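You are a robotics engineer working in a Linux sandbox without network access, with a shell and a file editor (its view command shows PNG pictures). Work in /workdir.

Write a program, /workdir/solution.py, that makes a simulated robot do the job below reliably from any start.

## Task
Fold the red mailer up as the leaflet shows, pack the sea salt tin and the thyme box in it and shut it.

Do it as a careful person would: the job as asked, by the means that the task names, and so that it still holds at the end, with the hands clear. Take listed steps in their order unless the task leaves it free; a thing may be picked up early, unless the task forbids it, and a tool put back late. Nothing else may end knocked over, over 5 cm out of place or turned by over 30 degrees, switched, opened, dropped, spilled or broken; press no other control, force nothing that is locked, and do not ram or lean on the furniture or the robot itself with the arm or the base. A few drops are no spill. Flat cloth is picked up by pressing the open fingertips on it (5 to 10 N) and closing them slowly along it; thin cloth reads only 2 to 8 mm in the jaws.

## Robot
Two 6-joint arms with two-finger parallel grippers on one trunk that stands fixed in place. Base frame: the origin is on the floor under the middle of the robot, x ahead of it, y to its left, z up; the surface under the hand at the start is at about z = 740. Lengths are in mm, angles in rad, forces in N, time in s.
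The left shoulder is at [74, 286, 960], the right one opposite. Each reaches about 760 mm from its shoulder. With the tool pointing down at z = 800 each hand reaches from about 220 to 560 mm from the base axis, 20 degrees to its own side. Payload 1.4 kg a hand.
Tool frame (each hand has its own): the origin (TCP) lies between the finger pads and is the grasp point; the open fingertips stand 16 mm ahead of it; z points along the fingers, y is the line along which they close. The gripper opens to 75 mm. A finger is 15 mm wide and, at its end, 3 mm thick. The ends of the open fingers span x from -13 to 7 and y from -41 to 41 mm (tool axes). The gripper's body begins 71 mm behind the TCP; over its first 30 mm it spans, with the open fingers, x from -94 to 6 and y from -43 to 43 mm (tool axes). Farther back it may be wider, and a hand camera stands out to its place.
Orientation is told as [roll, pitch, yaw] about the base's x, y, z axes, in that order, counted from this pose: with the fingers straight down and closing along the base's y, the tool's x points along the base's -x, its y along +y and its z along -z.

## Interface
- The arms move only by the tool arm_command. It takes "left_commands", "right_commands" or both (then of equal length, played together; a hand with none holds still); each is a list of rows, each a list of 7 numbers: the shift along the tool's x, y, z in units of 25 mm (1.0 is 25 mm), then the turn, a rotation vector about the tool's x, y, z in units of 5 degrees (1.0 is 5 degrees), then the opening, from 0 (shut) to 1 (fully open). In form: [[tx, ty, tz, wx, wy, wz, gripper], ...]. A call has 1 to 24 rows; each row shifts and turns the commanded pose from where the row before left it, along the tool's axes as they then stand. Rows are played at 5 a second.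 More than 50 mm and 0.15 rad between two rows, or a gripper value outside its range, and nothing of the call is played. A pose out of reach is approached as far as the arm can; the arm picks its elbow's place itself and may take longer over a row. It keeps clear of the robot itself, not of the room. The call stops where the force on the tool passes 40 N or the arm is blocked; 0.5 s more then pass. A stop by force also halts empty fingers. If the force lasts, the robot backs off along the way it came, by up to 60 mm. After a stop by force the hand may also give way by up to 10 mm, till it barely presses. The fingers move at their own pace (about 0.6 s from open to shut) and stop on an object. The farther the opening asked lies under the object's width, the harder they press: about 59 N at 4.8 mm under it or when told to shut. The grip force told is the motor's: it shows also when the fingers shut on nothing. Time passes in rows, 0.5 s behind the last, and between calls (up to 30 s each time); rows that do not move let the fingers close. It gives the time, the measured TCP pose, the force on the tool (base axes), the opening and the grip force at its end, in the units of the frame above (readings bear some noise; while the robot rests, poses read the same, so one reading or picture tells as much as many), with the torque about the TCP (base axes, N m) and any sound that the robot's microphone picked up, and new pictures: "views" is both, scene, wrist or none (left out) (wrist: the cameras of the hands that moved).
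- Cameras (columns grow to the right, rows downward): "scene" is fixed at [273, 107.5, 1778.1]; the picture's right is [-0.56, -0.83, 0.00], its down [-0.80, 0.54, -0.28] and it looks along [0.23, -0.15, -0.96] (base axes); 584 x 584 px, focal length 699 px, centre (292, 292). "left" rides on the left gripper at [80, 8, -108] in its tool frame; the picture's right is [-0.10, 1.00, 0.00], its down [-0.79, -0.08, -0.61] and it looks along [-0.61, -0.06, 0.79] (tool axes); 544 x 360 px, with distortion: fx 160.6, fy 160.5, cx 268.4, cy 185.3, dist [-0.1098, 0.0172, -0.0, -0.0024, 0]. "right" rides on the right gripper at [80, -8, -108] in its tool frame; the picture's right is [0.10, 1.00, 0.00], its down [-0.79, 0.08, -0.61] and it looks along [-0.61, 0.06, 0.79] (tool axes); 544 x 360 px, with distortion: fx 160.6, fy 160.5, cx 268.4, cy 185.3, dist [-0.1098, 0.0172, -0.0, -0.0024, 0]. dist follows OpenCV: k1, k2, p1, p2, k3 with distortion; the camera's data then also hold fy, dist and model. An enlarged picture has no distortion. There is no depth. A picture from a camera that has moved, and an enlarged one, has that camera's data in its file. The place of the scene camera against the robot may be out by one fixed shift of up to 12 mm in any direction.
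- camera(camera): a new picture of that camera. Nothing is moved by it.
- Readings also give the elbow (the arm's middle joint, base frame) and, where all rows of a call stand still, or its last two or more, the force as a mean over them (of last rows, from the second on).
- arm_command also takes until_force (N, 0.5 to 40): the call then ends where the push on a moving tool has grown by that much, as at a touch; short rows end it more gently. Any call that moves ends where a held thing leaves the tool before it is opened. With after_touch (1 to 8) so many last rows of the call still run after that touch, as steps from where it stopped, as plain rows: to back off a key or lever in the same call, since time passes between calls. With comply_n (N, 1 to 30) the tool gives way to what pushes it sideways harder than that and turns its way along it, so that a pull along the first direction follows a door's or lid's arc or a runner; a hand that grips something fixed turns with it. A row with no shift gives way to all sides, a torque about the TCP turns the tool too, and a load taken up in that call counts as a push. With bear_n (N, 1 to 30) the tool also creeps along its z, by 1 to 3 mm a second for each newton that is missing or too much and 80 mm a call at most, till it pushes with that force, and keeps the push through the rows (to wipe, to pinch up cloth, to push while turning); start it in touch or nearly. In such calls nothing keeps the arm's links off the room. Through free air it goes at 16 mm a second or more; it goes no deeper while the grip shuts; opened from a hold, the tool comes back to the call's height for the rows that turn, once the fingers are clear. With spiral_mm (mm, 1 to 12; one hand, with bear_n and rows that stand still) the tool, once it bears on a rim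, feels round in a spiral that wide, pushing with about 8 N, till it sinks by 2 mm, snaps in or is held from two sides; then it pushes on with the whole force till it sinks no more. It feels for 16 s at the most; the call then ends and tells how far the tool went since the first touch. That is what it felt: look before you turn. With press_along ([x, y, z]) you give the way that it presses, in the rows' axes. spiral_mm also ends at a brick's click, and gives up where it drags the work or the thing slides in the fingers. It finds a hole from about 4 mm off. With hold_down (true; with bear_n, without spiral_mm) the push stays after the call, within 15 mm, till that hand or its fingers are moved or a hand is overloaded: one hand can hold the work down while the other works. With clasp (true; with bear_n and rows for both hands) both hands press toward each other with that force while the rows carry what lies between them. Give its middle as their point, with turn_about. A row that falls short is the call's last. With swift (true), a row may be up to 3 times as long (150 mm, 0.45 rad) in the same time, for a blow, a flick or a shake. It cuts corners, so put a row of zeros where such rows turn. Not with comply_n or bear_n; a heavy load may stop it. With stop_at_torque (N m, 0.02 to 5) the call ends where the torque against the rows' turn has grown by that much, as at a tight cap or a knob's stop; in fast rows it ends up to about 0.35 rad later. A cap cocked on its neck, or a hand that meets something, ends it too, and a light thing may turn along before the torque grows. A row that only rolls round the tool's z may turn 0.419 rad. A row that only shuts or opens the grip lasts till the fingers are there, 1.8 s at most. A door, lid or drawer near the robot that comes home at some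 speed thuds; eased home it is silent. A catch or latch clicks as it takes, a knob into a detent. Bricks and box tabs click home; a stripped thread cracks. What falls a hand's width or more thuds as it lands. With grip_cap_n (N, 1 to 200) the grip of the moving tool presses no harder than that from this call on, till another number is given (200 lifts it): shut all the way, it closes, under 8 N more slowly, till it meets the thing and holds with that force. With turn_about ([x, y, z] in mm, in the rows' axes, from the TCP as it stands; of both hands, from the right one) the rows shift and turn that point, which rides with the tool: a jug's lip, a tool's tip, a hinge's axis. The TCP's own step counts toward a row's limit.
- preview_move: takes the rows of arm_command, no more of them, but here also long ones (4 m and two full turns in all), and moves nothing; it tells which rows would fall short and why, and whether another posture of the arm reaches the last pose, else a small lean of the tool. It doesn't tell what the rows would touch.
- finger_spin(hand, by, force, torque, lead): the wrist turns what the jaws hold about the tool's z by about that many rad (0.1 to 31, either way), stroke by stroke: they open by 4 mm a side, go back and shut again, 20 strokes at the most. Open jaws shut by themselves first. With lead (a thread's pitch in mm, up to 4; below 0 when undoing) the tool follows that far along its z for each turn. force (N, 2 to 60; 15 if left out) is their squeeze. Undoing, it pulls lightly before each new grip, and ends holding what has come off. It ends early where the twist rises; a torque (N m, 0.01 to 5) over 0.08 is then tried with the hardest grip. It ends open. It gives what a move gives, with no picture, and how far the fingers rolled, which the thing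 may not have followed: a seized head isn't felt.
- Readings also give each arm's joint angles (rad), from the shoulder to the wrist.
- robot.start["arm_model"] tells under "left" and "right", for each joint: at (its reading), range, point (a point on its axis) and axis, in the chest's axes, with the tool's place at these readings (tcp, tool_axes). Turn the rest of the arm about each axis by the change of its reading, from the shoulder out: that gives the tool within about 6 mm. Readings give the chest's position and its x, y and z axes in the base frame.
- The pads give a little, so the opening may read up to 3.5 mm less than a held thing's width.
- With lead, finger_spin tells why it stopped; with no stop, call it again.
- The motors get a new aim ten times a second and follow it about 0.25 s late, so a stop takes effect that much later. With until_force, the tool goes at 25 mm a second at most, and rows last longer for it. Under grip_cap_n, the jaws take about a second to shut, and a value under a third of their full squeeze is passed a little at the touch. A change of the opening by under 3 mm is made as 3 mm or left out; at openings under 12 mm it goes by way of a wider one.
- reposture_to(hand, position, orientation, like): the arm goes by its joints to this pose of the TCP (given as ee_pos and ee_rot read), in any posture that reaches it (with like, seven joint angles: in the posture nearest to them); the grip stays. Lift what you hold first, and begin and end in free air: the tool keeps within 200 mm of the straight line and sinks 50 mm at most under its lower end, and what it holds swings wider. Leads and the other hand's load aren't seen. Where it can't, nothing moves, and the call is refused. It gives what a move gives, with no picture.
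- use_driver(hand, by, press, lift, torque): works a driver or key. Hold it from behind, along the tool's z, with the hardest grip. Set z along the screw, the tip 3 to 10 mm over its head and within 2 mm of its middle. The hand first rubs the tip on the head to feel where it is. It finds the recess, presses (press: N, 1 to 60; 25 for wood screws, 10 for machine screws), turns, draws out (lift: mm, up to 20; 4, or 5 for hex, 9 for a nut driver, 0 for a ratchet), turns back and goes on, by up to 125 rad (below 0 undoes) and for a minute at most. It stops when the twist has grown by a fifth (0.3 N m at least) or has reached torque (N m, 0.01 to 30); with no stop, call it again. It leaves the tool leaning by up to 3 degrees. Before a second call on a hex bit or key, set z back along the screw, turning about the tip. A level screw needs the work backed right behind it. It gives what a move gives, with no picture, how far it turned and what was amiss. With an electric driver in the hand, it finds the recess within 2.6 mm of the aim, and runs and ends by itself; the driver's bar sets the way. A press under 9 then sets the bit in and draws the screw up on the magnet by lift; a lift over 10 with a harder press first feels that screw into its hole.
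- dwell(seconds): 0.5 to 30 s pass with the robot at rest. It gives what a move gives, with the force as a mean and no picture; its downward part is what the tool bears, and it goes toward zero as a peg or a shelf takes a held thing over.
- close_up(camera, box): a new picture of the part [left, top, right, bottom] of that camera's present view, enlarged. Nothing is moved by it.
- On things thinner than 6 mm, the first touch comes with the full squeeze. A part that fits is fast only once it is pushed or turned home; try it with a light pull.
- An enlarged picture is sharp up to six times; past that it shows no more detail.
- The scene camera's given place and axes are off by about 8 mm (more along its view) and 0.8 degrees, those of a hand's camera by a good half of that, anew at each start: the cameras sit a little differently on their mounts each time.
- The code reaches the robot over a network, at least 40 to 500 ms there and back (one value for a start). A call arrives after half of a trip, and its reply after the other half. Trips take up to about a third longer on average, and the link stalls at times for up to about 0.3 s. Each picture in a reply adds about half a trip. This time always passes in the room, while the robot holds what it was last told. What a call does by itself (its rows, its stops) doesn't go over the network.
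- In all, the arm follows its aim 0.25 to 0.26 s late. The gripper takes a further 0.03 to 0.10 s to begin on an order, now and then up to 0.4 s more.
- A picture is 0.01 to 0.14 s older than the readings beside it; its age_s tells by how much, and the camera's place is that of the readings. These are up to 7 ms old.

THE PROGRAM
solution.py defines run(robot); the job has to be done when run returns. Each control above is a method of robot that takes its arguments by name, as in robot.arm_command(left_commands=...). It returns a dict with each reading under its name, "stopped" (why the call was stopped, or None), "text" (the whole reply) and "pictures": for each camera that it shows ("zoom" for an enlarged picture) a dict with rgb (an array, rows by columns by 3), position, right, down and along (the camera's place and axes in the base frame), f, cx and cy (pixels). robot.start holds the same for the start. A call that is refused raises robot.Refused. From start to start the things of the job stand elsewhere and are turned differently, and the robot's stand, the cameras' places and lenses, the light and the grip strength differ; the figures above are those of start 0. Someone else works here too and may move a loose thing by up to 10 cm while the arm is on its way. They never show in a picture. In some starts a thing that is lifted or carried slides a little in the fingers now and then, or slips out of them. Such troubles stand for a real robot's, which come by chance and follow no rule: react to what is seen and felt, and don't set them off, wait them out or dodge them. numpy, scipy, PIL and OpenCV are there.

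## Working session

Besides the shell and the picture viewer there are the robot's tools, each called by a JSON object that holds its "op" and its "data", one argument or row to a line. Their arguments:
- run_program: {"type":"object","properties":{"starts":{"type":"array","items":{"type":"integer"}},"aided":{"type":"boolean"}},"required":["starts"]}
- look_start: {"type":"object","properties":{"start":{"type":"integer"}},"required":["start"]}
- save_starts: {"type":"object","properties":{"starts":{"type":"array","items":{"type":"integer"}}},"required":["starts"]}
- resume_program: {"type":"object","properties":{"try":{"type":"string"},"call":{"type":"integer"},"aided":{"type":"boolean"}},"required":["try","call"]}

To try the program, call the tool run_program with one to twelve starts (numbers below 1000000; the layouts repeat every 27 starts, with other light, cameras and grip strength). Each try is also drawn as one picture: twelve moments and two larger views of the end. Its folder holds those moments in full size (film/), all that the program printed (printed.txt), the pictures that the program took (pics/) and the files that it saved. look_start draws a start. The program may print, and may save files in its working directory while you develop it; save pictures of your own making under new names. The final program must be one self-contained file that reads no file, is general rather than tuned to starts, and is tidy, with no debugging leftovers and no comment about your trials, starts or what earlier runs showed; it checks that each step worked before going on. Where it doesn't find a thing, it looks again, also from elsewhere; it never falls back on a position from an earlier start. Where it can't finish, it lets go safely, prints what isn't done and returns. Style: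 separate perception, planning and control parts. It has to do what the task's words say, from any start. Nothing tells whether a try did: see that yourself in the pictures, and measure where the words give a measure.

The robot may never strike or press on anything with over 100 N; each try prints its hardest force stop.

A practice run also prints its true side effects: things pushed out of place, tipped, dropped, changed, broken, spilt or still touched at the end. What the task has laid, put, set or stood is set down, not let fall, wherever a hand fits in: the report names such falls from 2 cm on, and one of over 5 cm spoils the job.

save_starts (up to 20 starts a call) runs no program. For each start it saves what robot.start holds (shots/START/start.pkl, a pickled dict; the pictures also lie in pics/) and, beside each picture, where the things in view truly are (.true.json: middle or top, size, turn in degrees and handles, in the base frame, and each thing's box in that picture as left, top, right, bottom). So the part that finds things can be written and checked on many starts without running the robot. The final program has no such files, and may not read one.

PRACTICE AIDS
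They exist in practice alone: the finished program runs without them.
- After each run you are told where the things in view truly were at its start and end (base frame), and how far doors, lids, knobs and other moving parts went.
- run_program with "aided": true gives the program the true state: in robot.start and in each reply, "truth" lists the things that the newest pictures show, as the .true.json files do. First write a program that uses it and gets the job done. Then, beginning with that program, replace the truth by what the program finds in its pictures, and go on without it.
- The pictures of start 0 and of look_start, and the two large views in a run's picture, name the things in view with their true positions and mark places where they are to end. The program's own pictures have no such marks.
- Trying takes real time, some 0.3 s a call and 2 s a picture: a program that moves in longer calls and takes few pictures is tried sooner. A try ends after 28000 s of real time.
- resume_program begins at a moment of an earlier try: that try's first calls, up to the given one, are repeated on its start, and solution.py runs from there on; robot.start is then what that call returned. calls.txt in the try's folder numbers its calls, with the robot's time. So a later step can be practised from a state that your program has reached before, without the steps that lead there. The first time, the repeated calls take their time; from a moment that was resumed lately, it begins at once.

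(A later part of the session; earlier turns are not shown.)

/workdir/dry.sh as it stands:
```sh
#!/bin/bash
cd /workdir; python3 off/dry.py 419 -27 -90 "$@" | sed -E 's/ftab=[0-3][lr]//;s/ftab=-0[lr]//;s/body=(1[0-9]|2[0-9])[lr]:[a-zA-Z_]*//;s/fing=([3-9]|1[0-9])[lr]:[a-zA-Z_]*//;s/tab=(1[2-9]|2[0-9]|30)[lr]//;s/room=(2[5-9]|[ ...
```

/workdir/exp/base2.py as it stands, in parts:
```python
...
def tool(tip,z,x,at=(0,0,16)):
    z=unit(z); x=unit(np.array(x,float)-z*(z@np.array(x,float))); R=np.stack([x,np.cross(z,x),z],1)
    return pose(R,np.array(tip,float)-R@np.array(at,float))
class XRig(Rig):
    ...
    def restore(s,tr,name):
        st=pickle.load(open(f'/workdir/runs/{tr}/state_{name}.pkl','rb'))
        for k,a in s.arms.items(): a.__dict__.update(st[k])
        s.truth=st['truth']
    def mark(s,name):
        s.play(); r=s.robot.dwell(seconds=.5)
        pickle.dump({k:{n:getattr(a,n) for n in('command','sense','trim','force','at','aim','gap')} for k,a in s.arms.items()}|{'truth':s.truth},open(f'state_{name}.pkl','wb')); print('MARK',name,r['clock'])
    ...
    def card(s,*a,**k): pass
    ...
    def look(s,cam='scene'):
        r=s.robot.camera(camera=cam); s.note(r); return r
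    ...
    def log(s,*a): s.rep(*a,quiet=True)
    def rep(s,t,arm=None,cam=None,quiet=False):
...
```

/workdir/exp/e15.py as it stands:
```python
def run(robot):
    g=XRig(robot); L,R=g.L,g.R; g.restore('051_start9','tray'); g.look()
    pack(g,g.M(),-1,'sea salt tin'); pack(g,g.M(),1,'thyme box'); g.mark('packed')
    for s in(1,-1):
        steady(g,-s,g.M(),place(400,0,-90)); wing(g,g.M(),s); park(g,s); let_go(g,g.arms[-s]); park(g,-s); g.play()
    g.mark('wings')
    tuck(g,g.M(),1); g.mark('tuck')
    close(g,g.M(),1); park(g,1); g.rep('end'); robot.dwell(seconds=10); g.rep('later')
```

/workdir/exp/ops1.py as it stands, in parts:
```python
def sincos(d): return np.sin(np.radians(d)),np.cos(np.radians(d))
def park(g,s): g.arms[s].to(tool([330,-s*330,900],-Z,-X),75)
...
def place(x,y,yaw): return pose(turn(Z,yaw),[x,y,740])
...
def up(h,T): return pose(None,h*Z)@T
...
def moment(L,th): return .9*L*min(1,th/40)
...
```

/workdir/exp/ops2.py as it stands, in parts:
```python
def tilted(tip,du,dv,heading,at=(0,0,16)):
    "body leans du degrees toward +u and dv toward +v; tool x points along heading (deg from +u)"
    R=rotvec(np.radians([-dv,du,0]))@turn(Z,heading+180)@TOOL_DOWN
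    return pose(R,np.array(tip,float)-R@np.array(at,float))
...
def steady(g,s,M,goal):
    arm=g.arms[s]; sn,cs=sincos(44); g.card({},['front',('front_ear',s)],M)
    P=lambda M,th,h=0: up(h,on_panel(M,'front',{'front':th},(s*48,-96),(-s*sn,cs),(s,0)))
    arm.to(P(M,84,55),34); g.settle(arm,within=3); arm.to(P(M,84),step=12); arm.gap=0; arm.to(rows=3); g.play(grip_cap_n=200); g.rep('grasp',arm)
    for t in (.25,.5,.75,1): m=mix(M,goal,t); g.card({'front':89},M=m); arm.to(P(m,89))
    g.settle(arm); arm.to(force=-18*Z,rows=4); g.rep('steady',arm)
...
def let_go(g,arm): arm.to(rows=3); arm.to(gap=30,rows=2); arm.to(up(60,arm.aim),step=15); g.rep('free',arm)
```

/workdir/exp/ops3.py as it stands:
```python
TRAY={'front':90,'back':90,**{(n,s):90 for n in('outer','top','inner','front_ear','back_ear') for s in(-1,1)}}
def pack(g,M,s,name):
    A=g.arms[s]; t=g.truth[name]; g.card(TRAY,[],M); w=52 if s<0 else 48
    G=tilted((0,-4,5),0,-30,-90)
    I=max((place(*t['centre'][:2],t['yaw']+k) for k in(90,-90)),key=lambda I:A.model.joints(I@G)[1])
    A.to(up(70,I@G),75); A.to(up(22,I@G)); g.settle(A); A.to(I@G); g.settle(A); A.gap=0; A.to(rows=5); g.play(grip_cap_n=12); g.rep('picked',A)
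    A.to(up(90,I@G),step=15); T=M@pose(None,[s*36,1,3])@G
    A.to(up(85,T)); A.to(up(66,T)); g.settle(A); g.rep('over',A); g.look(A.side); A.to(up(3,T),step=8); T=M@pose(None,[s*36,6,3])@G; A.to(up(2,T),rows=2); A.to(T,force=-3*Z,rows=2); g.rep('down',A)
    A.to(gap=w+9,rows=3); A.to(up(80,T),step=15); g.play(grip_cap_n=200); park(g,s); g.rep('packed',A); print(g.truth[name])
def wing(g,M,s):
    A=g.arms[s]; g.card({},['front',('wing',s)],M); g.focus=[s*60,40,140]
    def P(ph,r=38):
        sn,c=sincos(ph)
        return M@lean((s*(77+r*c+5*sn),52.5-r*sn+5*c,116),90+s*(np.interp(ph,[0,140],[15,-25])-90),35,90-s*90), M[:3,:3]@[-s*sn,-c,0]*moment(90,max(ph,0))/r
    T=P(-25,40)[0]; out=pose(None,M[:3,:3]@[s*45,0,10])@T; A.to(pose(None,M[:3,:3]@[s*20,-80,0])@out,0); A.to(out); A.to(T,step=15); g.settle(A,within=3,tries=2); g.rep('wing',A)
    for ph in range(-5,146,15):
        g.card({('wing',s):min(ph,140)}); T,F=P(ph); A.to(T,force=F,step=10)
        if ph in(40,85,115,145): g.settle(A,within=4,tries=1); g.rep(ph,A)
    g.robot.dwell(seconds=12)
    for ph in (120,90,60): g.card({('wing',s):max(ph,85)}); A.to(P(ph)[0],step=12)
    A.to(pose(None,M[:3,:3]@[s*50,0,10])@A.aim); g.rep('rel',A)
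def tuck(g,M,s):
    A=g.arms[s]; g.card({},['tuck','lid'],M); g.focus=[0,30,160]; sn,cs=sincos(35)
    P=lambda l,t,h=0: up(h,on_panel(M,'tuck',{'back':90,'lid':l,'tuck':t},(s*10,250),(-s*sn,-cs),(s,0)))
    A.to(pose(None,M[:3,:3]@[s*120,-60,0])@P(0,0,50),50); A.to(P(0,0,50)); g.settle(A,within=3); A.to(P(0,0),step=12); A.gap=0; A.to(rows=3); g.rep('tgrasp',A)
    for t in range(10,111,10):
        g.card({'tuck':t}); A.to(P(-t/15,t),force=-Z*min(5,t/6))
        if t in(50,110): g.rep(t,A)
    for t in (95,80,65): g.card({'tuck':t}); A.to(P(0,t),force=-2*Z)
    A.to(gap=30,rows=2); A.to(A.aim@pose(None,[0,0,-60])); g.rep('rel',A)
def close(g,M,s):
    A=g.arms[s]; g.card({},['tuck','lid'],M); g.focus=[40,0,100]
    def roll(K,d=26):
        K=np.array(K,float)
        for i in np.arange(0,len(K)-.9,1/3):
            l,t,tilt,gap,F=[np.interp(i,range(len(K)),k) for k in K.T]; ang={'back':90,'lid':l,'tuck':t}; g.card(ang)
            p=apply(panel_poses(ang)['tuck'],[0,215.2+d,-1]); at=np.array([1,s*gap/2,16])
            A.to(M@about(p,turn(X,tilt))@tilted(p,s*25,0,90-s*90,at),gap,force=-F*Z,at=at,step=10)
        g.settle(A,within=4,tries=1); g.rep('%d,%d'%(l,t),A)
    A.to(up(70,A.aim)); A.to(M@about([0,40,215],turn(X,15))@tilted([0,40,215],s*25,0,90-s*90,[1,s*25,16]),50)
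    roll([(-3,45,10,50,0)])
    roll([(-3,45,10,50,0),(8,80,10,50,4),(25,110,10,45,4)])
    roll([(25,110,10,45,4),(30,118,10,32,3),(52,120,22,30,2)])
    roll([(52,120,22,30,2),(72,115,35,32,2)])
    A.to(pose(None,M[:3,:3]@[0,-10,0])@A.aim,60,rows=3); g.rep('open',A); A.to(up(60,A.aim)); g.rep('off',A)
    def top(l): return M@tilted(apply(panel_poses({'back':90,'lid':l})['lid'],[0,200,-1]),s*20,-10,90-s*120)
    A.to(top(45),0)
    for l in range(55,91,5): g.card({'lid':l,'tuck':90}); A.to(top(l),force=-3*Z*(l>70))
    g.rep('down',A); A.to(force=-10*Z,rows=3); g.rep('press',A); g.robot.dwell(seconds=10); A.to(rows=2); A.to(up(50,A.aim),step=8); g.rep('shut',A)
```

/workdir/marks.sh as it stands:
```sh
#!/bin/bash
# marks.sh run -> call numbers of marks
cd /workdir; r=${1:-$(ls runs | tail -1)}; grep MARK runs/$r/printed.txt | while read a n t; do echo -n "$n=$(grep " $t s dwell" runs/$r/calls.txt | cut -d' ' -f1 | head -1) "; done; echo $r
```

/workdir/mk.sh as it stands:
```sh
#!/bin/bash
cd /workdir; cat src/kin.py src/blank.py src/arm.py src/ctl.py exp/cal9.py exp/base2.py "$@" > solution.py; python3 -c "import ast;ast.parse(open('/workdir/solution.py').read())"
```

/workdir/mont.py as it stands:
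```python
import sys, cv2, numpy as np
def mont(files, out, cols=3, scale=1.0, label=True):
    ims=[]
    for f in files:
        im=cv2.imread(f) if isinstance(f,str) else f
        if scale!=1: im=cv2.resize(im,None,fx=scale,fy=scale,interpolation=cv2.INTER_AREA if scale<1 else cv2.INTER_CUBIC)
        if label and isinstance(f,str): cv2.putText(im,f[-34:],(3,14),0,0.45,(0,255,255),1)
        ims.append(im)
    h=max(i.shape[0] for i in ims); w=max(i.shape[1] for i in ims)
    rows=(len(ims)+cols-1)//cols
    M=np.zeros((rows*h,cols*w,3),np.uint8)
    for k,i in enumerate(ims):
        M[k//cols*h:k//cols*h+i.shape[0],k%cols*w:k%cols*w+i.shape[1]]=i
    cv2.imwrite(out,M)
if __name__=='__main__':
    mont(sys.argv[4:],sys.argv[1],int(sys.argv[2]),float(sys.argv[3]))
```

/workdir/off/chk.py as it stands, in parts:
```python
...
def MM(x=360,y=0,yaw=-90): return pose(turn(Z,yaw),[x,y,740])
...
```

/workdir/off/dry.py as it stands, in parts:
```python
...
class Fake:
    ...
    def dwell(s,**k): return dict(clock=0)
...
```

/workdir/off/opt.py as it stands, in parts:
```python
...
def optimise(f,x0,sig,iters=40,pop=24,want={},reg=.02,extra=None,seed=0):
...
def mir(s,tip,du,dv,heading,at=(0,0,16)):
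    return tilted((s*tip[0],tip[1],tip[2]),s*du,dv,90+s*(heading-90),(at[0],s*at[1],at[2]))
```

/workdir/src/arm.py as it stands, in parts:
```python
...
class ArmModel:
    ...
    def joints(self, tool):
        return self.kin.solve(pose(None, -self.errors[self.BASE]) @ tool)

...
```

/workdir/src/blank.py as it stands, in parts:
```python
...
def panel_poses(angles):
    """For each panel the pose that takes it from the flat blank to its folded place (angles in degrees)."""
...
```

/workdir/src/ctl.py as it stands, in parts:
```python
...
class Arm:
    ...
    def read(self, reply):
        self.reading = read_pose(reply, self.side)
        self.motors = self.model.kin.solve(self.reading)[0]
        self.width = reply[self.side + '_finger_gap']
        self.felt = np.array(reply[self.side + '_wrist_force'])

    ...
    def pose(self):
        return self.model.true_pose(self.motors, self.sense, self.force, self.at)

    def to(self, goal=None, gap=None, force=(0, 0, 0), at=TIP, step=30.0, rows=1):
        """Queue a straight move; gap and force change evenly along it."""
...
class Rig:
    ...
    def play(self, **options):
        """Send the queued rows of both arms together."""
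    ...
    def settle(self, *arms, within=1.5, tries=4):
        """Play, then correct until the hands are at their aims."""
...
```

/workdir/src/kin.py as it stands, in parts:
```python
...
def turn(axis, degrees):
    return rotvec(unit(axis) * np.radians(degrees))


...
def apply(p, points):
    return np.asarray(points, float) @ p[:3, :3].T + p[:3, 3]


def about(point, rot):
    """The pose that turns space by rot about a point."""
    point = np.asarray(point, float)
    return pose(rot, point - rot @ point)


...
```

```bash
cd /workdir && cat > off/t9.py <<'E'
exec(open('/workdir/off/opt.py').read())
TRAY={'front':90,'back':90,**{(n,s):90 for n in('outer','top','inner','front_ear','back_ear') for s in(-1,1)}}
def on_panel(name,angles,tip,z,x): return panel_poses(angles)[name]@tool([*tip,1.5],[*z,0],[*x,0])
sn,cs=sincos(44); s=-1
hold=(on_panel('front',{'front':90},(s*48,-96),(-s*sn,cs),(s,0)),3,['front',('front_ear',-1),('top',-1),('outer',-1),('inner',-1)])
M=MM(float(sys.argv[2]),0,-90)
def tuck(x):
    fr=[]; sn,cs=sincos(x[0])
    for l,t in ((0,0),(-5,40),(-20,80),(-45,115)):
        a={**TRAY,'lid':l,'tuck':t}
        fr.append((M,a,{1:(on_panel('tuck',a,(x[1],250),(-sn,-cs),(1,0)),3,['tuck']),-1:hold}))
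    return fr
def wing(x):
    fr=[]
    for ph in(-20,15,45,70,95,120,145):
        sn,c=sincos(ph); o=[np.interp(ph,[0,70,140],x[k::4]) for k in range(4)]
        fr.append((M,{**TRAY,'tuck':65,('wing',1):max(ph,0)},{1:(mir(1,(77+38*c+5*sn,52.5-38*sn+5*c,o[3]),*o[:3]),0,['tip']),-1:hold}))
    return fr
if sys.argv[1]=='t': x=optimise(tuck,[40,20],[8,8],iters=15)
else: x=optimise(wing,[50,5,-90,116, 50,-15,-80,116, 30,-40,-80,116],[10,10,25,2]*3,iters=40,reg=.15,want=dict(fing=11),extra=lambda x:(np.diff(x[2::4])**2).sum()/2e4)
E
(python3 off/t9.py t 420; python3 off/t9.py t 460; python3 off/t9.py w 420) & python3 off/t9.py w 460 > /tmp/a; wait; cat /tmp/a
```

```text
cost 0.17 [62, 36]
   2 arms=62:
   3 roomR=39:4 arms=63:
cost 0.12 [62, 36]
   2 arms=62:
   3 arms=63:
cost 1.23 [51, 5, -91, 116, 52, -14, -94, 116, 42, -44, -104, 116]
   0 bodyL=13:tuck
   1 bodyL=13:tuck
   2 bodyL=13:tuck
   3 bodyL=13:tuck
   4 bodyL=13:tuck
   5 bodyL=13:tuck
   6 bodyL=13:tuck
cost 1.24 [52, -3, -94, 116, 52, -13, -96, 116, 40, -47, -104, 116]
   0 bodyL=13:tuck
   1 bodyL=13:tuck
   2 bodyL=13:tuck
   3 bodyL=13:tuck
   4 bodyL=13:tuck
   5 bodyL=13:tuck
   6 bodyL=13:tuck
```

```bash
cd /workdir && python3 - <<'E'
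s=open('exp/ops3.py').read()
a=s.index('def pack'); b=s.index('def close')
new='''def pack(g,M,s,name):
    A=g.arms[s]; t=g.truth[name]; g.card(TRAY,[],M); w=52 if s<0 else 48
    G=tilted((0,-9,5),0,-30,-90)
    I=max((place(*t['centre'][:2],t['yaw']+k) for k in(90,-90)),key=lambda I:A.model.joints(I@G)[1])
    A.to(up(70,I@G),75); A.to(up(22,I@G)); g.settle(A); A.to(I@G); g.settle(A); A.gap=0; A.to(rows=5); g.play(grip_cap_n=12); g.rep('picked',A)
    A.to(up(75,I@G),step=15); T=M@pose(None,[s*35,1,3])@G
    A.to(M@pose(None,[s*35,-25,75])@G); A.to(up(66,T),step=12); g.settle(A); g.rep('over',A); g.look(A.side); A.to(up(3,T),step=8); A.to(T,force=-3*Z,rows=2); g.rep('down',A)
    A.gap=w-3; A.to(gap=w+8,rows=3); A.to(up(70,T),step=15); g.play(grip_cap_n=200); A.to(M@pose(None,[s*60,-40,85])@G); g.rep('out',A); park(g,s); g.rep('packed',A); print(g.truth[name])
def wing(g,M,s):
    A=g.arms[s]; g.card({},['front',('wing',s)],M); g.focus=[s*60,40,140]
    def P(ph,r=38):
        sn,c=sincos(ph); o=[np.interp(ph,[0,70,140],k) for k in([51,52,42],[2,-14,-44],[-92,-95,-104])]
        return M@mir(s,(77+r*c+5*sn,52.5-r*sn+5*c,116),*o), M[:3,:3]@[-s*sn,-c,0]*moment(90,max(ph,0))/r
    T=P(-25,40)[0]; out=pose(None,M[:3,:3]@[s*45,0,10])@T; A.to(pose(None,M[:3,:3]@[s*30,-40,0])@out,0); A.to(out); A.to(T,step=15); g.settle(A,within=3,tries=2); g.rep('wing',A)
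    for ph in range(-5,146,15):
        g.card({('wing',s):min(ph,140)}); T,F=P(ph); A.to(T,force=F,step=10)
        if ph in(40,85,115,145): g.settle(A,within=4,tries=1); g.rep(ph,A)
    g.robot.dwell(seconds=12)
    for ph in (120,90,60): g.card({('wing',s):max(ph,85)}); A.to(P(ph)[0],step=12)
    A.to(pose(None,M[:3,:3]@[s*50,0,10])@A.aim); g.rep('rel',A)
def tuck(g,M,s):
    A=g.arms[s]; g.card({},['tuck','lid','front'],M); g.focus=[0,50,160]; sn,cs=sincos(58)
    P=lambda l,t,h=0: up(h,on_panel(M,'tuck',{'back':90,'lid':l,'tuck':t},(s*36,248),(-s*sn,-cs),(s,0)))
    A.to(pose(None,M[:3,:3]@[s*130,0,0])@P(-2,0,30),50); A.to(P(-2,0)@pose(None,[0,0,-50])); g.settle(A,within=3); A.to(P(-2,0),step=12); A.gap=0; A.to(rows=3); g.rep('tgrasp',A)
    for t in range(15,116,10):
        l=np.interp(t,[0,40,80,115],[-2,-5,-20,-45]); g.card({'tuck':t,'lid':l}); sl,cl=sincos(-l); A.to(P(l,t),force=M[:3,:3]@[0,cl,-sl]*min(2.6,t/25))
        if t in(45,85,115): g.rep(t,A)
    g.robot.dwell(seconds=10)
    for l,t in ((-30,100),(-10,80),(5,65),(18,55),(5,62)): g.card({'tuck':t,'lid':l}); A.to(P(l,t)); g.log(l,A)
    A.to(gap=30,rows=2); A.to(A.aim@pose(None,[0,0,-70])); g.rep('rel',A)
'''
open('exp/ops3.py','w').write(s[:a]+new+s[b:])
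open('exp/e15.py','w').write('''def run(robot):
    g=XRig(robot); L,R=g.L,g.R; g.restore('051_start9','tray'); g.look()
    pack(g,g.M(),-1,'sea salt tin'); pack(g,g.M(),1,'thyme box'); g.mark('packed')
    for s in(1,-1):
        steady(g,-s,g.M(),place(430,0,-90))
        if s>0: tuck(g,g.M(),1); g.mark('tuck')
        wing(g,g.M(),s); park(g,s); let_go(g,g.arms[-s]); park(g,-s); g.rep('parked')
    g.mark('wings')
    close(g,g.M(),1); park(g,1); g.rep('end'); robot.dwell(seconds=10); g.rep('later')
''')
s=open('exp/ops3.py').read()
s=s.replace("A.to(up(70,A.aim)); A.to(M@about([0,40,215]","A.to(M@tilted([s*160,20,215],s*25,0,90-s*90)); A.to(M@about([0,40,215]").replace("roll([(-3,45,10,50,0)])\n    roll([(-3,45,10,50,0),(8,80","roll([(0,55,10,50,0)])\n    roll([(0,55,10,50,0),(8,85")
open('exp/ops3.py','w').write(s)
E
./mk.sh exp/ops1.py exp/ops2.py exp/ops3.py exp/e15.py && ./dry.sh 115 145 25,110 52,120 | cut -c1-150
```

```text
out  fing=-1l:topL
{'name': 'sea salt tin', 'centre': [394.0, 250.0, 749.0], 'size': [84.0, 52.0, 18.0], 'yaw': 150.0, 'tilt': 0, 'foot_top_z': [740.0, 758.0]}
picked room=13r4 
over room=11r4 body=0r:tuck fing=-1r:tuck
out  fing=-1r:outerR
{'name': 'thyme box', 'centre': [573.0, -242.0, 749.0], 'size': [90.0, 48.0, 18.0], 'yaw': -85.0, 'tilt': 0, 'foot_top_z': [740.0, 758.0]}
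tgrasp room=17r4 
5  body=5l:tuck 
18 room=12r4 body=-1l:tuck  
5 body=5l:tuck 
rel room=24r3 body=5l:tuck  
wing  body=5l:tuck 
40 body=5l:tuck 
85 body=5l:tuck 
115 body=5l:tuck 
145 body=5l:tuck 
rel body=5l:tuck 
free body=5l:tuck 
steady body=5r:tuck 
wing  body=5r:tuck 
40 body=5r:tuck 
85 body=5r:tuck 
115 body=5r:tuck 
145 body=5r:tuck 
rel body=5r:tuck 
free body=5r:tuck 
```

View /workdir/pics/m.png

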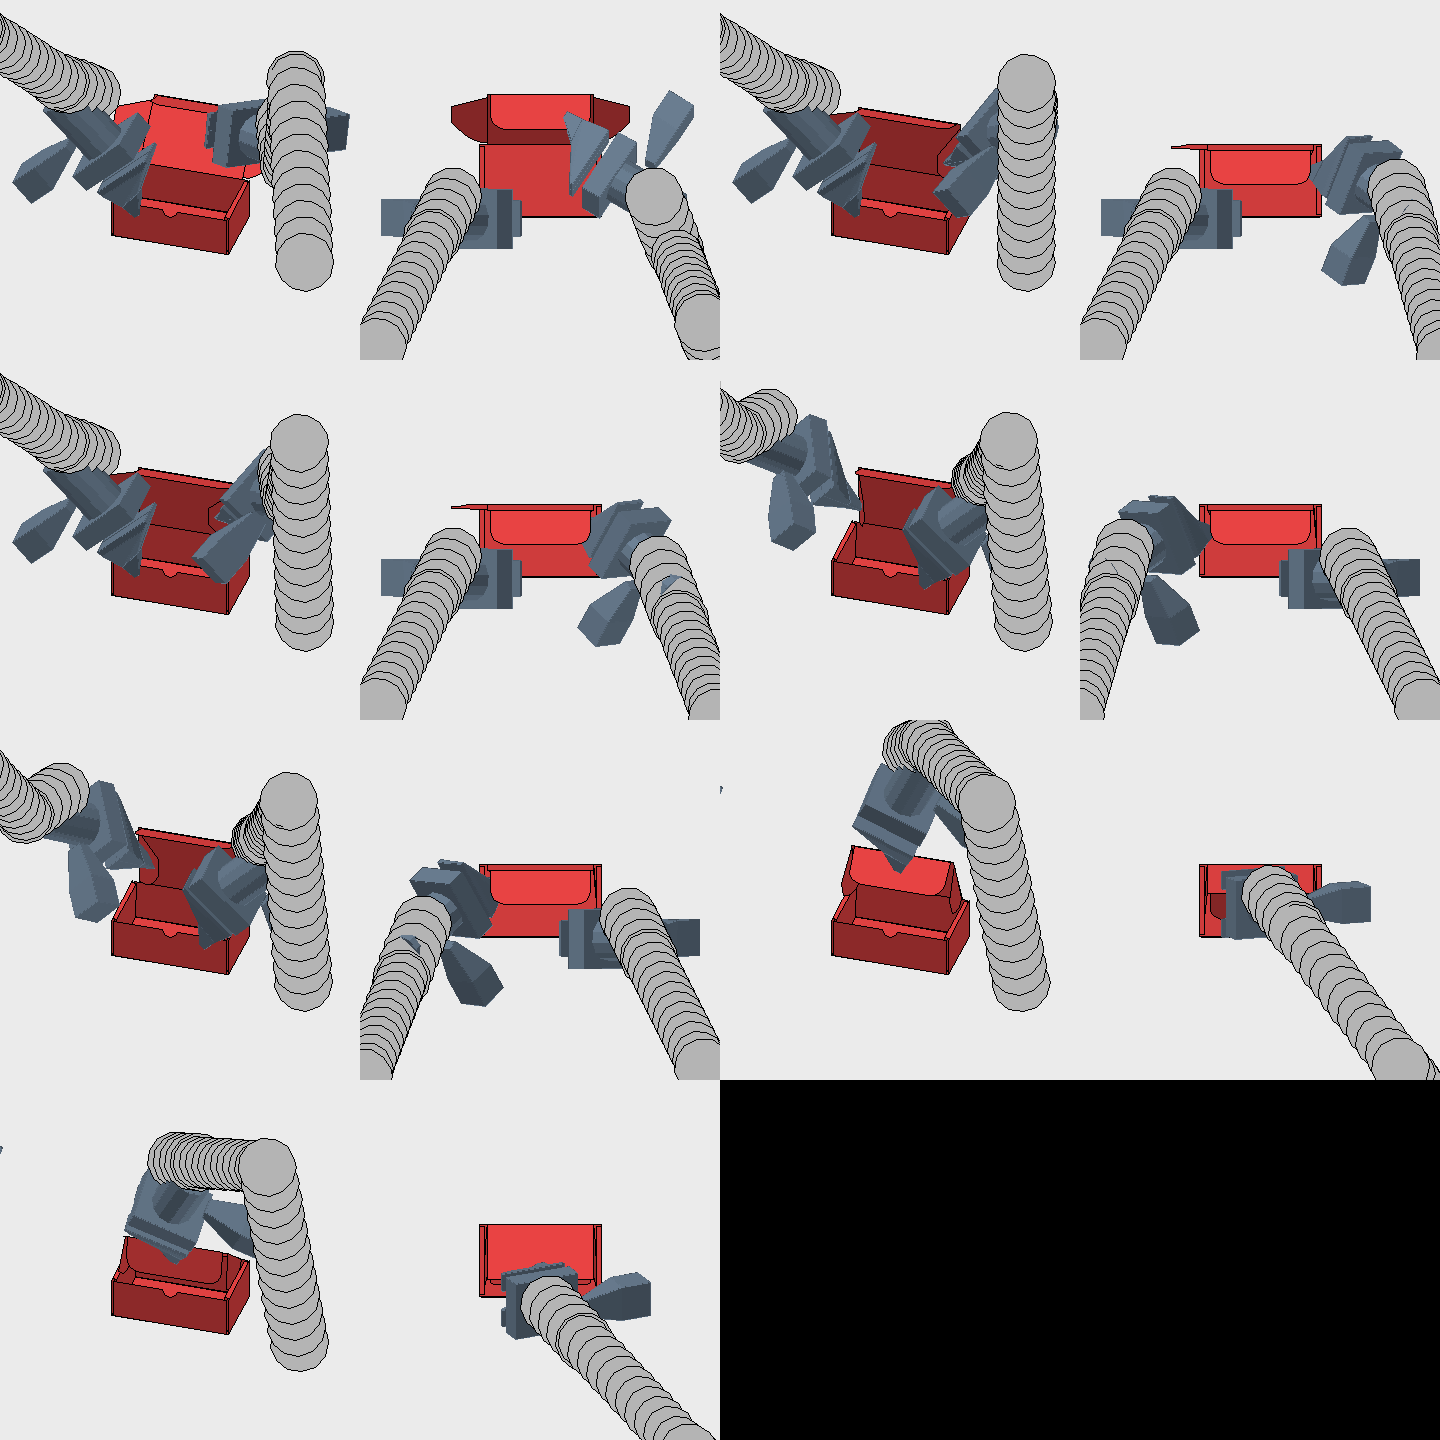

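```bash
cd /workdir && python3 - <<'E'
s=open('exp/ops3.py').read()
a=s.index("    A.to(up(75,I@G),step=15)"); b=s.index('def wing')
s=s[:a]+'''    A.to(up(40,I@G),step=15); P=lambda u,v,h:M@pose(turn(Y,-s*12),[s*u,v,8+h])@G; T=P(34,1,0)
    A.to(P(200,-25,60)); A.to(P(130,-25,72)); A.to(P(34,-20,72)); A.to(up(64,T),step=12); g.settle(A); g.rep('over',A); g.look(A.side); A.to(up(3,T),step=8); A.to(T,force=-3*Z,rows=2); g.rep('down',A)
    A.gap=w-3; A.to(gap=w+8,rows=3); A.to(up(70,T),step=15); g.play(grip_cap_n=200); A.to(P(60,-40,80)); g.rep('out',A); park(g,s); g.rep('packed',A); print(g.truth[name])
'''+s[b:]
s=s.replace("((-30,100),(-10,80),(5,65),(18,55),(5,62))","((-30,100),(-10,80),(0,65),(-8,64))")
open('exp/ops3.py','w').write(s)
E
./mk.sh exp/ops1.py exp/ops2.py exp/ops3.py exp/e15.py && ./dry.sh | cut -c1-150
```

```text
{'name': 'sea salt tin', 'centre': [394.0, 250.0, 749.0], 'size': [84.0, 52.0, 18.0], 'yaw': 150.0, 'tilt': 0, 'foot_top_z': [740.0, 758.0]}
picked room=13r4 
over room=24r4  
out ftab=4r  
{'name': 'thyme box', 'centre': [573.0, -242.0, 749.0], 'size': [90.0, 48.0, 18.0], 'yaw': -85.0, 'tilt': 0, 'foot_top_z': [740.0, 758.0]}
tgrasp room=17r4 
```

{"op": "resume_program", "data": {
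  "try": "051_start9",
  "call": 484,
  "aided": true
}}

```text
start 9: the program ran to its end; ended at 840 s after 194 calls; force stops 0; side effects: none; picture: runs/052_start9/film.png
truly, at the start (base frame, mm): red mailer middle [419.0, -27.0, 741.0], turned -90.0 degrees; sea salt tin middle [388.0, 271.0, 749.0], turned 149.0 degrees; red mailer inside top [423.0, -27.0, 743.0], turned -90.0 degrees; thyme box middle [570.0, -241.0, 749.0], turned -82.0 degrees; grooved side middle [339.0, -555.0, 764.0], turned 90.0 degrees; red mailer left front ear middle [337.0, 81.0, 741.0], turned to -0.0 degrees (shut 90.0, open 0.0); grooved side middle [410.0, -555.0, 764.0], turned -90.0 degrees; red mailer left inner wall middle [419.0, 159.0, 741.0], turned to 0.0 degrees (shut 90.0, open 0.0); red mailer left wall top middle [419.0, 126.0, 741.0], turned to 0.0 degrees (shut 90.0, open 0.0); red mailer left outer wall middle [419.0, 92.0, 741.0], turned to -0.0 degrees (shut 90.0, open 0.0); red mailer front wall middle [336.0, -27.0, 741.0], turned to 0.0 degrees (shut 90.0, open 0.0); red mailer left back ear middle [501.0, 81.0, 741.0], turned to 0.0 degrees (shut 90.0, open 0.0); carved tile middle [499.0, -540.0, 748.0], turned -96.0 degrees; carved tile middle [499.0, -620.0, 748.0], turned -86.0 degrees; red mailer back wall middle [502.0, -27.0, 741.0], turned to -0.0 degrees (shut 90.0, open 0.0); red mailer right inner wall middle [419.0, -213.0, 741.0], turned to 0.0 degrees (shut 90.0, open 0.0)
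truly, at the end (base frame, mm): red mailer middle [486.0, 8.0, 741.0], turned -85.0 degrees; sea salt tin middle [477.0, 46.0, 752.0], turned -173.0 degrees; red mailer inside top [490.0, 8.0, 743.0], turned -85.0 degrees; thyme box middle [489.0, -32.0, 752.0], turned -177.0 degrees; grooved side middle [339.0, -555.0, 764.0], turned 90.0 degrees; grooved side middle [410.0, -555.0, 764.0], turned -90.0 degrees; red mailer left lid wing middle [505.0, 109.0, 847.0], turned to -1.3 degrees (shut 90.0, open 0.0); red mailer left wall top middle [480.0, 93.0, 802.0], turned to 93.5 degrees (shut 90.0, open 0.0); bamboo tray middle [450.0, 530.0, 750.0], turned -90.0 degrees; red mailer left outer wall middle [479.0, 96.0, 772.0], turned to 89.6 degrees (shut 90.0, open 0.0); red mailer right lid wing middle [520.0, -89.0, 846.0], turned to -0.5 degrees (shut 90.0, open 0.0); carved tile middle [499.0, -540.0, 748.0], turned -96.0 degrees; red mailer left inner wall middle [480.0, 89.0, 772.0], turned to 85.8 degrees (shut 90.0, open 0.0); red mailer right wall top middle [493.0, -77.0, 802.0], turned to 93.5 degrees (shut 90.0, open 0.0); red mailer right outer wall middle [493.0, -81.0, 772.0], turned to 89.6 degrees (shut 90.0, open 0.0); red mailer right inner wall middle [493.0, -74.0, 772.0], turned to 85.8 degrees (shut 90.0, open 0.0)
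truly, parts that move: red mailer left front ear turns from 90 (shut) to 0 (open) degrees: -0 at the start, -0 to 89.5 on the way, 89.5 at the end; red mailer left inner wall turns from 90 (shut) to 0 (open) degrees: 0 at the start, 0 to 110.2 on the way, 85.8 at the end; red mailer left wall top turns from 90 (shut) to 0 (open) degrees: 0 at the start, -0.3 to 98.1 on the way, 93.5 at the end; red mailer left outer wall turns from 90 (shut) to 0 (open) degrees: -0 at the start, -0 to 90 on the way, 89.6 at the end; red mailer front wall turns from 90 (shut) to 0 (open) degrees: 0 at the start, 0 to 91.3 on the way, 89.4 at the end; red mailer left back ear turns from 90 (shut) to 0 (open) degrees: 0 at the start, 0 to 89.5 on the way, 89.5 at the end; red mailer back wall turns from 90 (shut) to 0 (open) degrees: -0 at the start, -0 to 91.3 on the way, 90.6 at the end; red mailer right inner wall turns from 90 (shut) to 0 (open) degrees: 0 at the start, 0 to 98.8 on the way, 85.8 at the end
picked m1,1,0 g52 F-2,1,5 lfe=90 liw=86 lwt=94 low=90 fw=90 lbe=90 bw=90 riw=86 row=90 rwt=95 rbe=90 rfe=90 @398,-1,742,-90,t0
over m0,0,-1 g52 F8,5,-2 
down m0,-2,3 g52 F1,0,6 
out m-1,0,2 g59 F5,3,0 
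packed m1,2,-3 g74 F1,-7,-2 
{'name': 'sea salt tin', 'centre': [395.0, 34.0, 752.0], 'size': [84.0, 52.0, 18.0], 'yaw': 179.0, 'tilt': 0, 'foot_top_z': [743.0, 761.0]}
picked m1,0,-4 g47 F1,-2,4 
over m0,1,1 g47 F7,-6,1 
down m2,-1,1 g47 F-1,-1,6 
out m-1,-2,2 g56 F-5,4,0  @396,-1,741,-91,t0
packed m3,0,2 g74 F-2,-7,-3 
{'name': 'thyme box', 'centre': [397.0, -39.0, 752.0], 'size': [90.0, 48.0, 18.0], 'yaw': 179.0, 'tilt': 0, 'foot_top_z': [743.0, 761.0]}
MARK packed 628.0
grasp m0,-1,1 g2 F0,2,4  @394,-2,746,-91,t5
steady m-1,5,2 g2 F2,-3,20  @429,0,742,-90,t0
tgrasp m2,0,-2 g2 F2,1,5 
45 m3,-4,-2 g2 F0,6,1 bw=88 tf=39
85 m3,0,2 g2 F-2,0,6 bw=85 l=-14 tf=80
115 m2,1,5 g2 F-1,-7,6 l=-35 tf=111
rel m3,1,4 g30 F-4,6,-1 bw=91 l=-13 tf=65
MARK tuck 679.7
wing m7,4,3 g0 F7,-11,2 rlw=5 @434,5,742,-87,t0
40 m-5,-6,-1 g0 F0,8,-3 rlw=1 l=-15
85 m-2,2,2 g0 F1,7,-2 
115 m-2,5,5 g0 F-1,5,-3 
145 m2,7,5 g0 F1,0,4 
rel m4,0,5 g0 F-2,-4,-3 
free m-2,9,2 g30 F0,-1,-4 
parked  
grasp m1,0,0 g3 F0,1,4  @432,4,746,-88,t5
steady m1,-1,-1 g3 F-2,5,15  @429,0,742,-90,t1
wing m-5,0,-9 g0 F-7,-11,0 llw=2 @435,-7,742,-95,t0
40 m7,-5,-1 g0 F-1,9,-2  @433,-6,742,-93,t0
85 m4,1,5 g0 F1,1,4 
115 m2,1,4 g0 F1,-1,4 
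145 m0,5,3 g0 F-1,-6,2 
rel m-1,3,3 g0 F2,-3,-4 
free m1,0,0 g30 F1,0,-5  @431,-5,741,-92,t0
parked  
MARK wings 781.8
0,55 m1,-2,2 g50 F-1,0,3 
25,110 m5,15,15 g45 F4,4,10 l=-6 tf=107
52,120 m-2,-1,2 g32 F3,-6,4 l=54 tf=83 llw=-2 @468,7,741,-89,t0
72,115 m3,-3,-3 g32 F6,-5,4 l=56 tf=91 llw=-4 @471,7,741,-88,t0
open m2,6,6 g60 F-4,5,-2 l=46 tf=88 llw=-1 @478,8,741,-87,t0
off m2,4,8 g60 F1,1,-5 l=31 tf=66
down m8,-8,-4 g0 F1,0,4 tf=72 @485,7,741,-85,t0
press m13,-18,-22 g0 F0,0,4 l=37 tf=79
shut m2,-1,2 g0 F1,1,-5 l=30 tf=66
end  
later
```

```bash
cd /workdir; ./marks.sh; ls runs/052_start9/pics | grep png | tr '\n' ' '; cat runs/052_start9/log.txt | sed -n 10,24p
```

```text
packed=524 tuck=566 wings=640 052_start9
537_scene.png 542_zoom.png 546_zoom.png 547_left.png 549_zoom.png 552_zoom.png 554_zoom.png 563_zoom.png 567_zoom.png 568_right.png 570_zoom.png 573_zoom.png 575_zoom.png 583_zoom.png 588_zoom.png 592_zoom.png 593_zoom.png 595_zoom.png 596_zoom.png 598_zoom.png 599_zoom.png 601_zoom.png 602_zoom.png 606_zoom.png 607_zoom.png 609_zoom.png 610_zoom.png 612_zoom.png 613_zoom.png 615_zoom.png 616_zoom.png 618_zoom.png 619_zoom.png 625_zoom.png 626_zoom.png 629_zoom.png 630_zoom.png 633_zoom.png 634_zoom.png 637_zoom.png 638_zoom.png 641_zoom.png 642_zoom.png 646_zoom.png 647_zoom.png 649_zoom.png 650_zoom.png 652_zoom.png 653_zoom.png 657_zoom.png 658_zoom.png 662_zoom.png 663_zoom.png 667_zoom.png 668_zoom.png 671_zoom.png 672_zoom.png 675_zoom.png 676_zoom.png 680_zoom.png 681_zoom.png 684_zoom.png 685_zoom.png 688_zoom.png 689_zoom.png 691_zoom.png 692_zoom.png 694_zoom.png 695_zoom.png 699_zoom.png 700_zoom.png 703_zoom.png 705_zoom.png 708_zoom.png 709_zoom.png 712_zoom.png 713_zoom.png 715_zoom.png 716_zoom.png 718_zoom.png 719_zoom.png 721_zoom.png 722_zoom.png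 724_zoom.png 725_zoom.png 728_zoom.png 729_zoom.png 731_zoom.png 732_zoom.png 735_zoom.png 736_zoom.png packed m3,0,2 g74 F-2,-7,-3 
grasp m0,-1,1 g2 F0,2,4  @394,-2,746,-91,t5
steady m-1,5,2 g2 F2,-3,20  @429,0,742,-90,t0
tgrasp m2,0,-2 g2 F2,1,5 
45 m3,-4,-2 g2 F0,6,1 bw=88 tf=39
85 m3,0,2 g2 F-2,0,6 bw=85 l=-14 tf=80
115 m2,1,5 g2 F-1,-7,6 l=-35 tf=111
-30 m2,2,0 g2 F0,3,1 bw=88 l=-26 tf=98
-10 m2,1,-1 g2 F1,5,0 bw=90 l=-10 tf=80
0 m3,2,2 g2 F0,7,-1 l=-5 tf=67
-8 m2,-1,0 g2 F0,-1,0 l=-11 tf=65
rel m3,1,4 g30 F-4,6,-1 l=-13
wing m7,4,3 g0 F7,-11,2 rlw=5 @434,5,742,-87,t0
40 m-5,-6,-1 g0 F0,8,-3 rlw=1 l=-15
85 m-2,2,2 g0 F1,7,-2 
```

```bash
cd /workdir && P=runs/052_start9/pics; python3 mont.py pics/m.png 3 0.6 $P/583_zoom.png $P/601_zoom.png $P/618_zoom.png $P/625_zoom.png $P/626_zoom.png $P/629_zoom.png
```

```text
(no output)
```

View /workdir/pics/m.png

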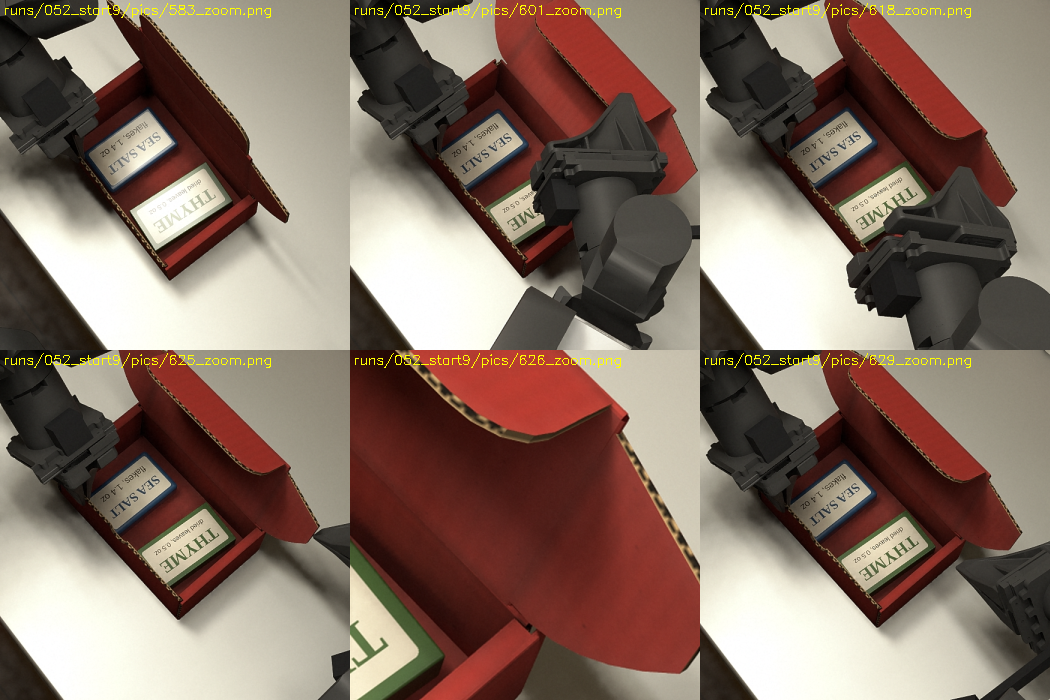

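```bash
cd /workdir && python3 - <<'E'
s=open('exp/ops3.py').read()
s=s.replace("g.focus=[s*60,40,140]\n","g.focus=None; Ld=about([0,52.5,62.6],turn(X,g.truth['lid']['now']+4))\n")
s=s.replace("M@mir(s,(77+r*c+5*sn,52.5-r*sn+5*c,116),*o)","M@mir(s,apply(Ld,(77+r*c+5*sn,52.5-r*sn+5*c,116)),*o)")
s=s.replace("T=P(-25,40)[0]; out=pose(None,M[:3,:3]@[s*45,0,10])@T; A.to(pose(None,M[:3,:3]@[s*30,-40,0])@out,0); A.to(out);","T=P(-35,42)[0]; out=pose(None,M[:3,:3]@[s*50,0,10])@T; A.to(pose(None,M[:3,:3]@[s*30,-60,0])@out,0); A.to(out); g.play();")
s=s.replace("g.focus=[40,0,100]","g.focus=None")
s=s.replace("roll([(0,55,10,50,0)])\n    roll([(0,55,10,50,0),(8,85","l0,t0=g.truth['lid']['now'],g.truth['tuck flap']['now']; roll([(l0,t0-25,10,60,0)])\n    roll([(l0,t0,10,60,0),(l0+8,95")
open('exp/ops3.py','w').write(s)
open('exp/e15.py','w').write('''def run(robot):
    g=XRig(robot); L,R=g.L,g.R; g.restore('052_start9','tuck'); g.look()
    for s in(1,-1):
        if s<0: steady(g,-s,g.M(),place(430,0,-90))
        wing(g,g.M(),s); park(g,s); let_go(g,g.arms[-s]); park(g,-s); g.rep('parked')
    g.mark('wings')
    close(g,g.M(),1); park(g,1); g.rep('end'); robot.dwell(seconds=10); g.rep('later')
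''')
E
./mk.sh exp/ops1.py exp/ops2.py exp/ops3.py exp/e15.py && ./dry.sh | cut -c1-150
```

```text
wing room=21l4 
```

{"op": "resume_program", "data": {
  "try": "052_start9",
  "call": 566,
  "aided": true
}}

```text
start 9: the program ran to its end; ended at 836 s after 88 calls; force stops 0; side effects: kit box flap is still touched; picture: runs/053_start9/film.png
truly, at the start (base frame, mm): red mailer middle [419.0, -27.0, 741.0], turned -90.0 degrees; sea salt tin middle [388.0, 271.0, 749.0], turned 149.0 degrees; red mailer inside top [423.0, -27.0, 743.0], turned -90.0 degrees; thyme box middle [570.0, -241.0, 749.0], turned -82.0 degrees; grooved side middle [339.0, -555.0, 764.0], turned 90.0 degrees; red mailer left front ear middle [337.0, 81.0, 741.0], turned to -0.0 degrees (shut 90.0, open 0.0); grooved side middle [410.0, -555.0, 764.0], turned -90.0 degrees; red mailer left inner wall middle [419.0, 159.0, 741.0], turned to 0.0 degrees (shut 90.0, open 0.0); red mailer left wall top middle [419.0, 126.0, 741.0], turned to 0.0 degrees (shut 90.0, open 0.0); red mailer left outer wall middle [419.0, 92.0, 741.0], turned to -0.0 degrees (shut 90.0, open 0.0); red mailer front wall middle [336.0, -27.0, 741.0], turned to 0.0 degrees (shut 90.0, open 0.0); red mailer left back ear middle [501.0, 81.0, 741.0], turned to 0.0 degrees (shut 90.0, open 0.0); carved tile middle [499.0, -540.0, 748.0], turned -96.0 degrees; carved tile middle [499.0, -620.0, 748.0], turned -86.0 degrees; red mailer back wall middle [502.0, -27.0, 741.0], turned to -0.0 degrees (shut 90.0, open 0.0); red mailer right inner wall middle [419.0, -213.0, 741.0], turned to 0.0 degrees (shut 90.0, open 0.0)
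truly, at the end (base frame, mm): red mailer middle [314.0, -155.0, 780.0], turned -162.0 degrees; sea salt tin middle [353.0, -157.0, 780.0], turned 108.0 degrees; red mailer inside top [316.0, -159.0, 778.0], turned -162.0 degrees; thyme box middle [271.0, -181.0, 782.0], turned 108.0 degrees; red mailer tuck flap middle [359.0, -294.0, 874.0], turned to 70.2 degrees (shut 90.0, open 0.0); red mailer lid middle [350.0, -268.0, 815.0], turned to 0.9 degrees (shut 90.0, open 0.0); red mailer right lid wing middle [256.0, -297.0, 816.0], turned to 6.5 degrees (shut 90.0, open 0.0); red mailer left lid wing middle [425.0, -229.0, 831.0], turned to 74.5 degrees (shut 90.0, open 0.0); red mailer right wall top middle [247.0, -225.0, 820.0], turned to 93.5 degrees (shut 90.0, open 0.0); red mailer right inner wall middle [244.0, -202.0, 800.0], turned to 85.8 degrees (shut 90.0, open 0.0); red mailer right outer wall middle [237.0, -204.0, 800.0], turned to 89.6 degrees (shut 90.0, open 0.0); red mailer back wall middle [332.0, -210.0, 761.0], turned to 89.6 degrees (shut 90.0, open 0.0); red mailer right front ear middle [234.0, -183.0, 821.0], turned to 89.5 degrees (shut 90.0, open 0.0); red mailer left wall top middle [409.0, -173.0, 820.0], turned to 94.0 degrees (shut 90.0, open 0.0); red mailer front wall middle [311.0, -144.0, 839.0], turned to 90.1 degrees (shut 90.0, open 0.0); red mailer left inner wall middle [399.0, -152.0, 800.0], turned to 85.3 degrees (shut 90.0, open 0.0)
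truly, parts that move: red mailer left front ear turns from 90 (shut) to 0 (open) degrees: -0 at the start, -0 to 89.5 on the way, 89.5 at the end; red mailer left inner wall turns from 90 (shut) to 0 (open) degrees: 0 at the start, 0 to 85.8 on the way, 85.3 at the end; red mailer left wall top turns from 90 (shut) to 0 (open) degrees: 0 at the start, 0 to 95.4 on the way, 94 at the end; red mailer left outer wall turns from 90 (shut) to 0 (open) degrees: -0 at the start, -0 to 89.6 on the way, 89.6 at the end; red mailer front wall turns from 90 (shut) to 0 (open) degrees: 0 at the start, 0 to 91.3 on the way, 90.1 at the end; red mailer left back ear turns from 90 (shut) to 0 (open) degrees: 0 at the start, 0 to 0 on the way, 0 at the end; red mailer back wall turns from 90 (shut) to 0 (open) degrees: -0 at the start, -0 to 91.3 on the way, 89.6 at the end; red mailer right inner wall turns from 90 (shut) to 0 (open) degrees: 0 at the start, 0 to 85.8 on the way, 85.8 at the end
wing m0,-1,2 g0 F0,-11,1 lfe=90 liw=86 lwt=94 low=90 fw=90 lbe=89 bw=91 riw=86 row=90 rwt=94 rbe=90 rfe=90 l=-14 tf=66 @428,2,742,-90,t0
40 m-1,-2,3 g0 F2,11,-2 rlw=11 l=9 tf=62
85 m2,9,8 g0 F5,4,6 rlw=13 l=15 tf=49
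115 m4,15,13 g0 F6,4,4 rlw=19 tf=45
145 m6,19,20 g0 F6,3,8 rlw=12 l=17
rel m2,6,7 g0 F-2,-6,-1 rlw=7 l=2
free m-1,8,3 g30 F0,-2,-4 tf=54
parked  
grasp m0,0,0 g3 F2,2,5  @427,4,746,-90,t5
steady m0,2,1 g3 F0,0,19  @429,-2,742,-91,t0
wing m1,2,-1 g0 F-1,-14,-1 
40 m1,2,5 g0 F-2,-6,2 l=14 llw=23
85 m2,2,3 g0 F0,1,4 l=3 llw=88
115 m1,-2,2 g0 F-1,7,-3 l=-1 llw=112
145 m-1,5,2 g0 F-3,0,4 bw=89 l=-6 llw=134
rel m-3,6,4 g0 F2,-7,-2 l=-2 llw=79
free m0,2,2 g30 F-1,-1,-4 
parked  
MARK wings 779.6
-2,28 m4,-2,1 g61 F9,-13,-5 
25,110 m3,0,4 g44 F5,-5,5 bw=91 l=25 tf=104
52,120 m-1,18,23 g31 F4,2,10 tf=129 @426,-1,741,-92,t0
72,115 m-6,37,44 g32 F9,0,18 tf=152 llw=76
open m-12,28,34 g61 F-2,7,6 tf=83 @416,6,742,-89,t0
off m1,0,-3 g60 F1,0,-4 l=14 llw=74 @404,-1,752,-93,t12
down m-35,46,57 g52 F3,3,18 l=-1 tf=107 @389,46,758,-125,t19
press m4,2,-13 g52 F0,1,6 l=23 tf=135 @285,62,808,-123,t81
shut m2,-1,-1 g52 F-1,0,-5 l=4 tf=111 @292,46,788,-122,t40
end  l=1 tf=70 @314,-155,780,-162,t49
later
```

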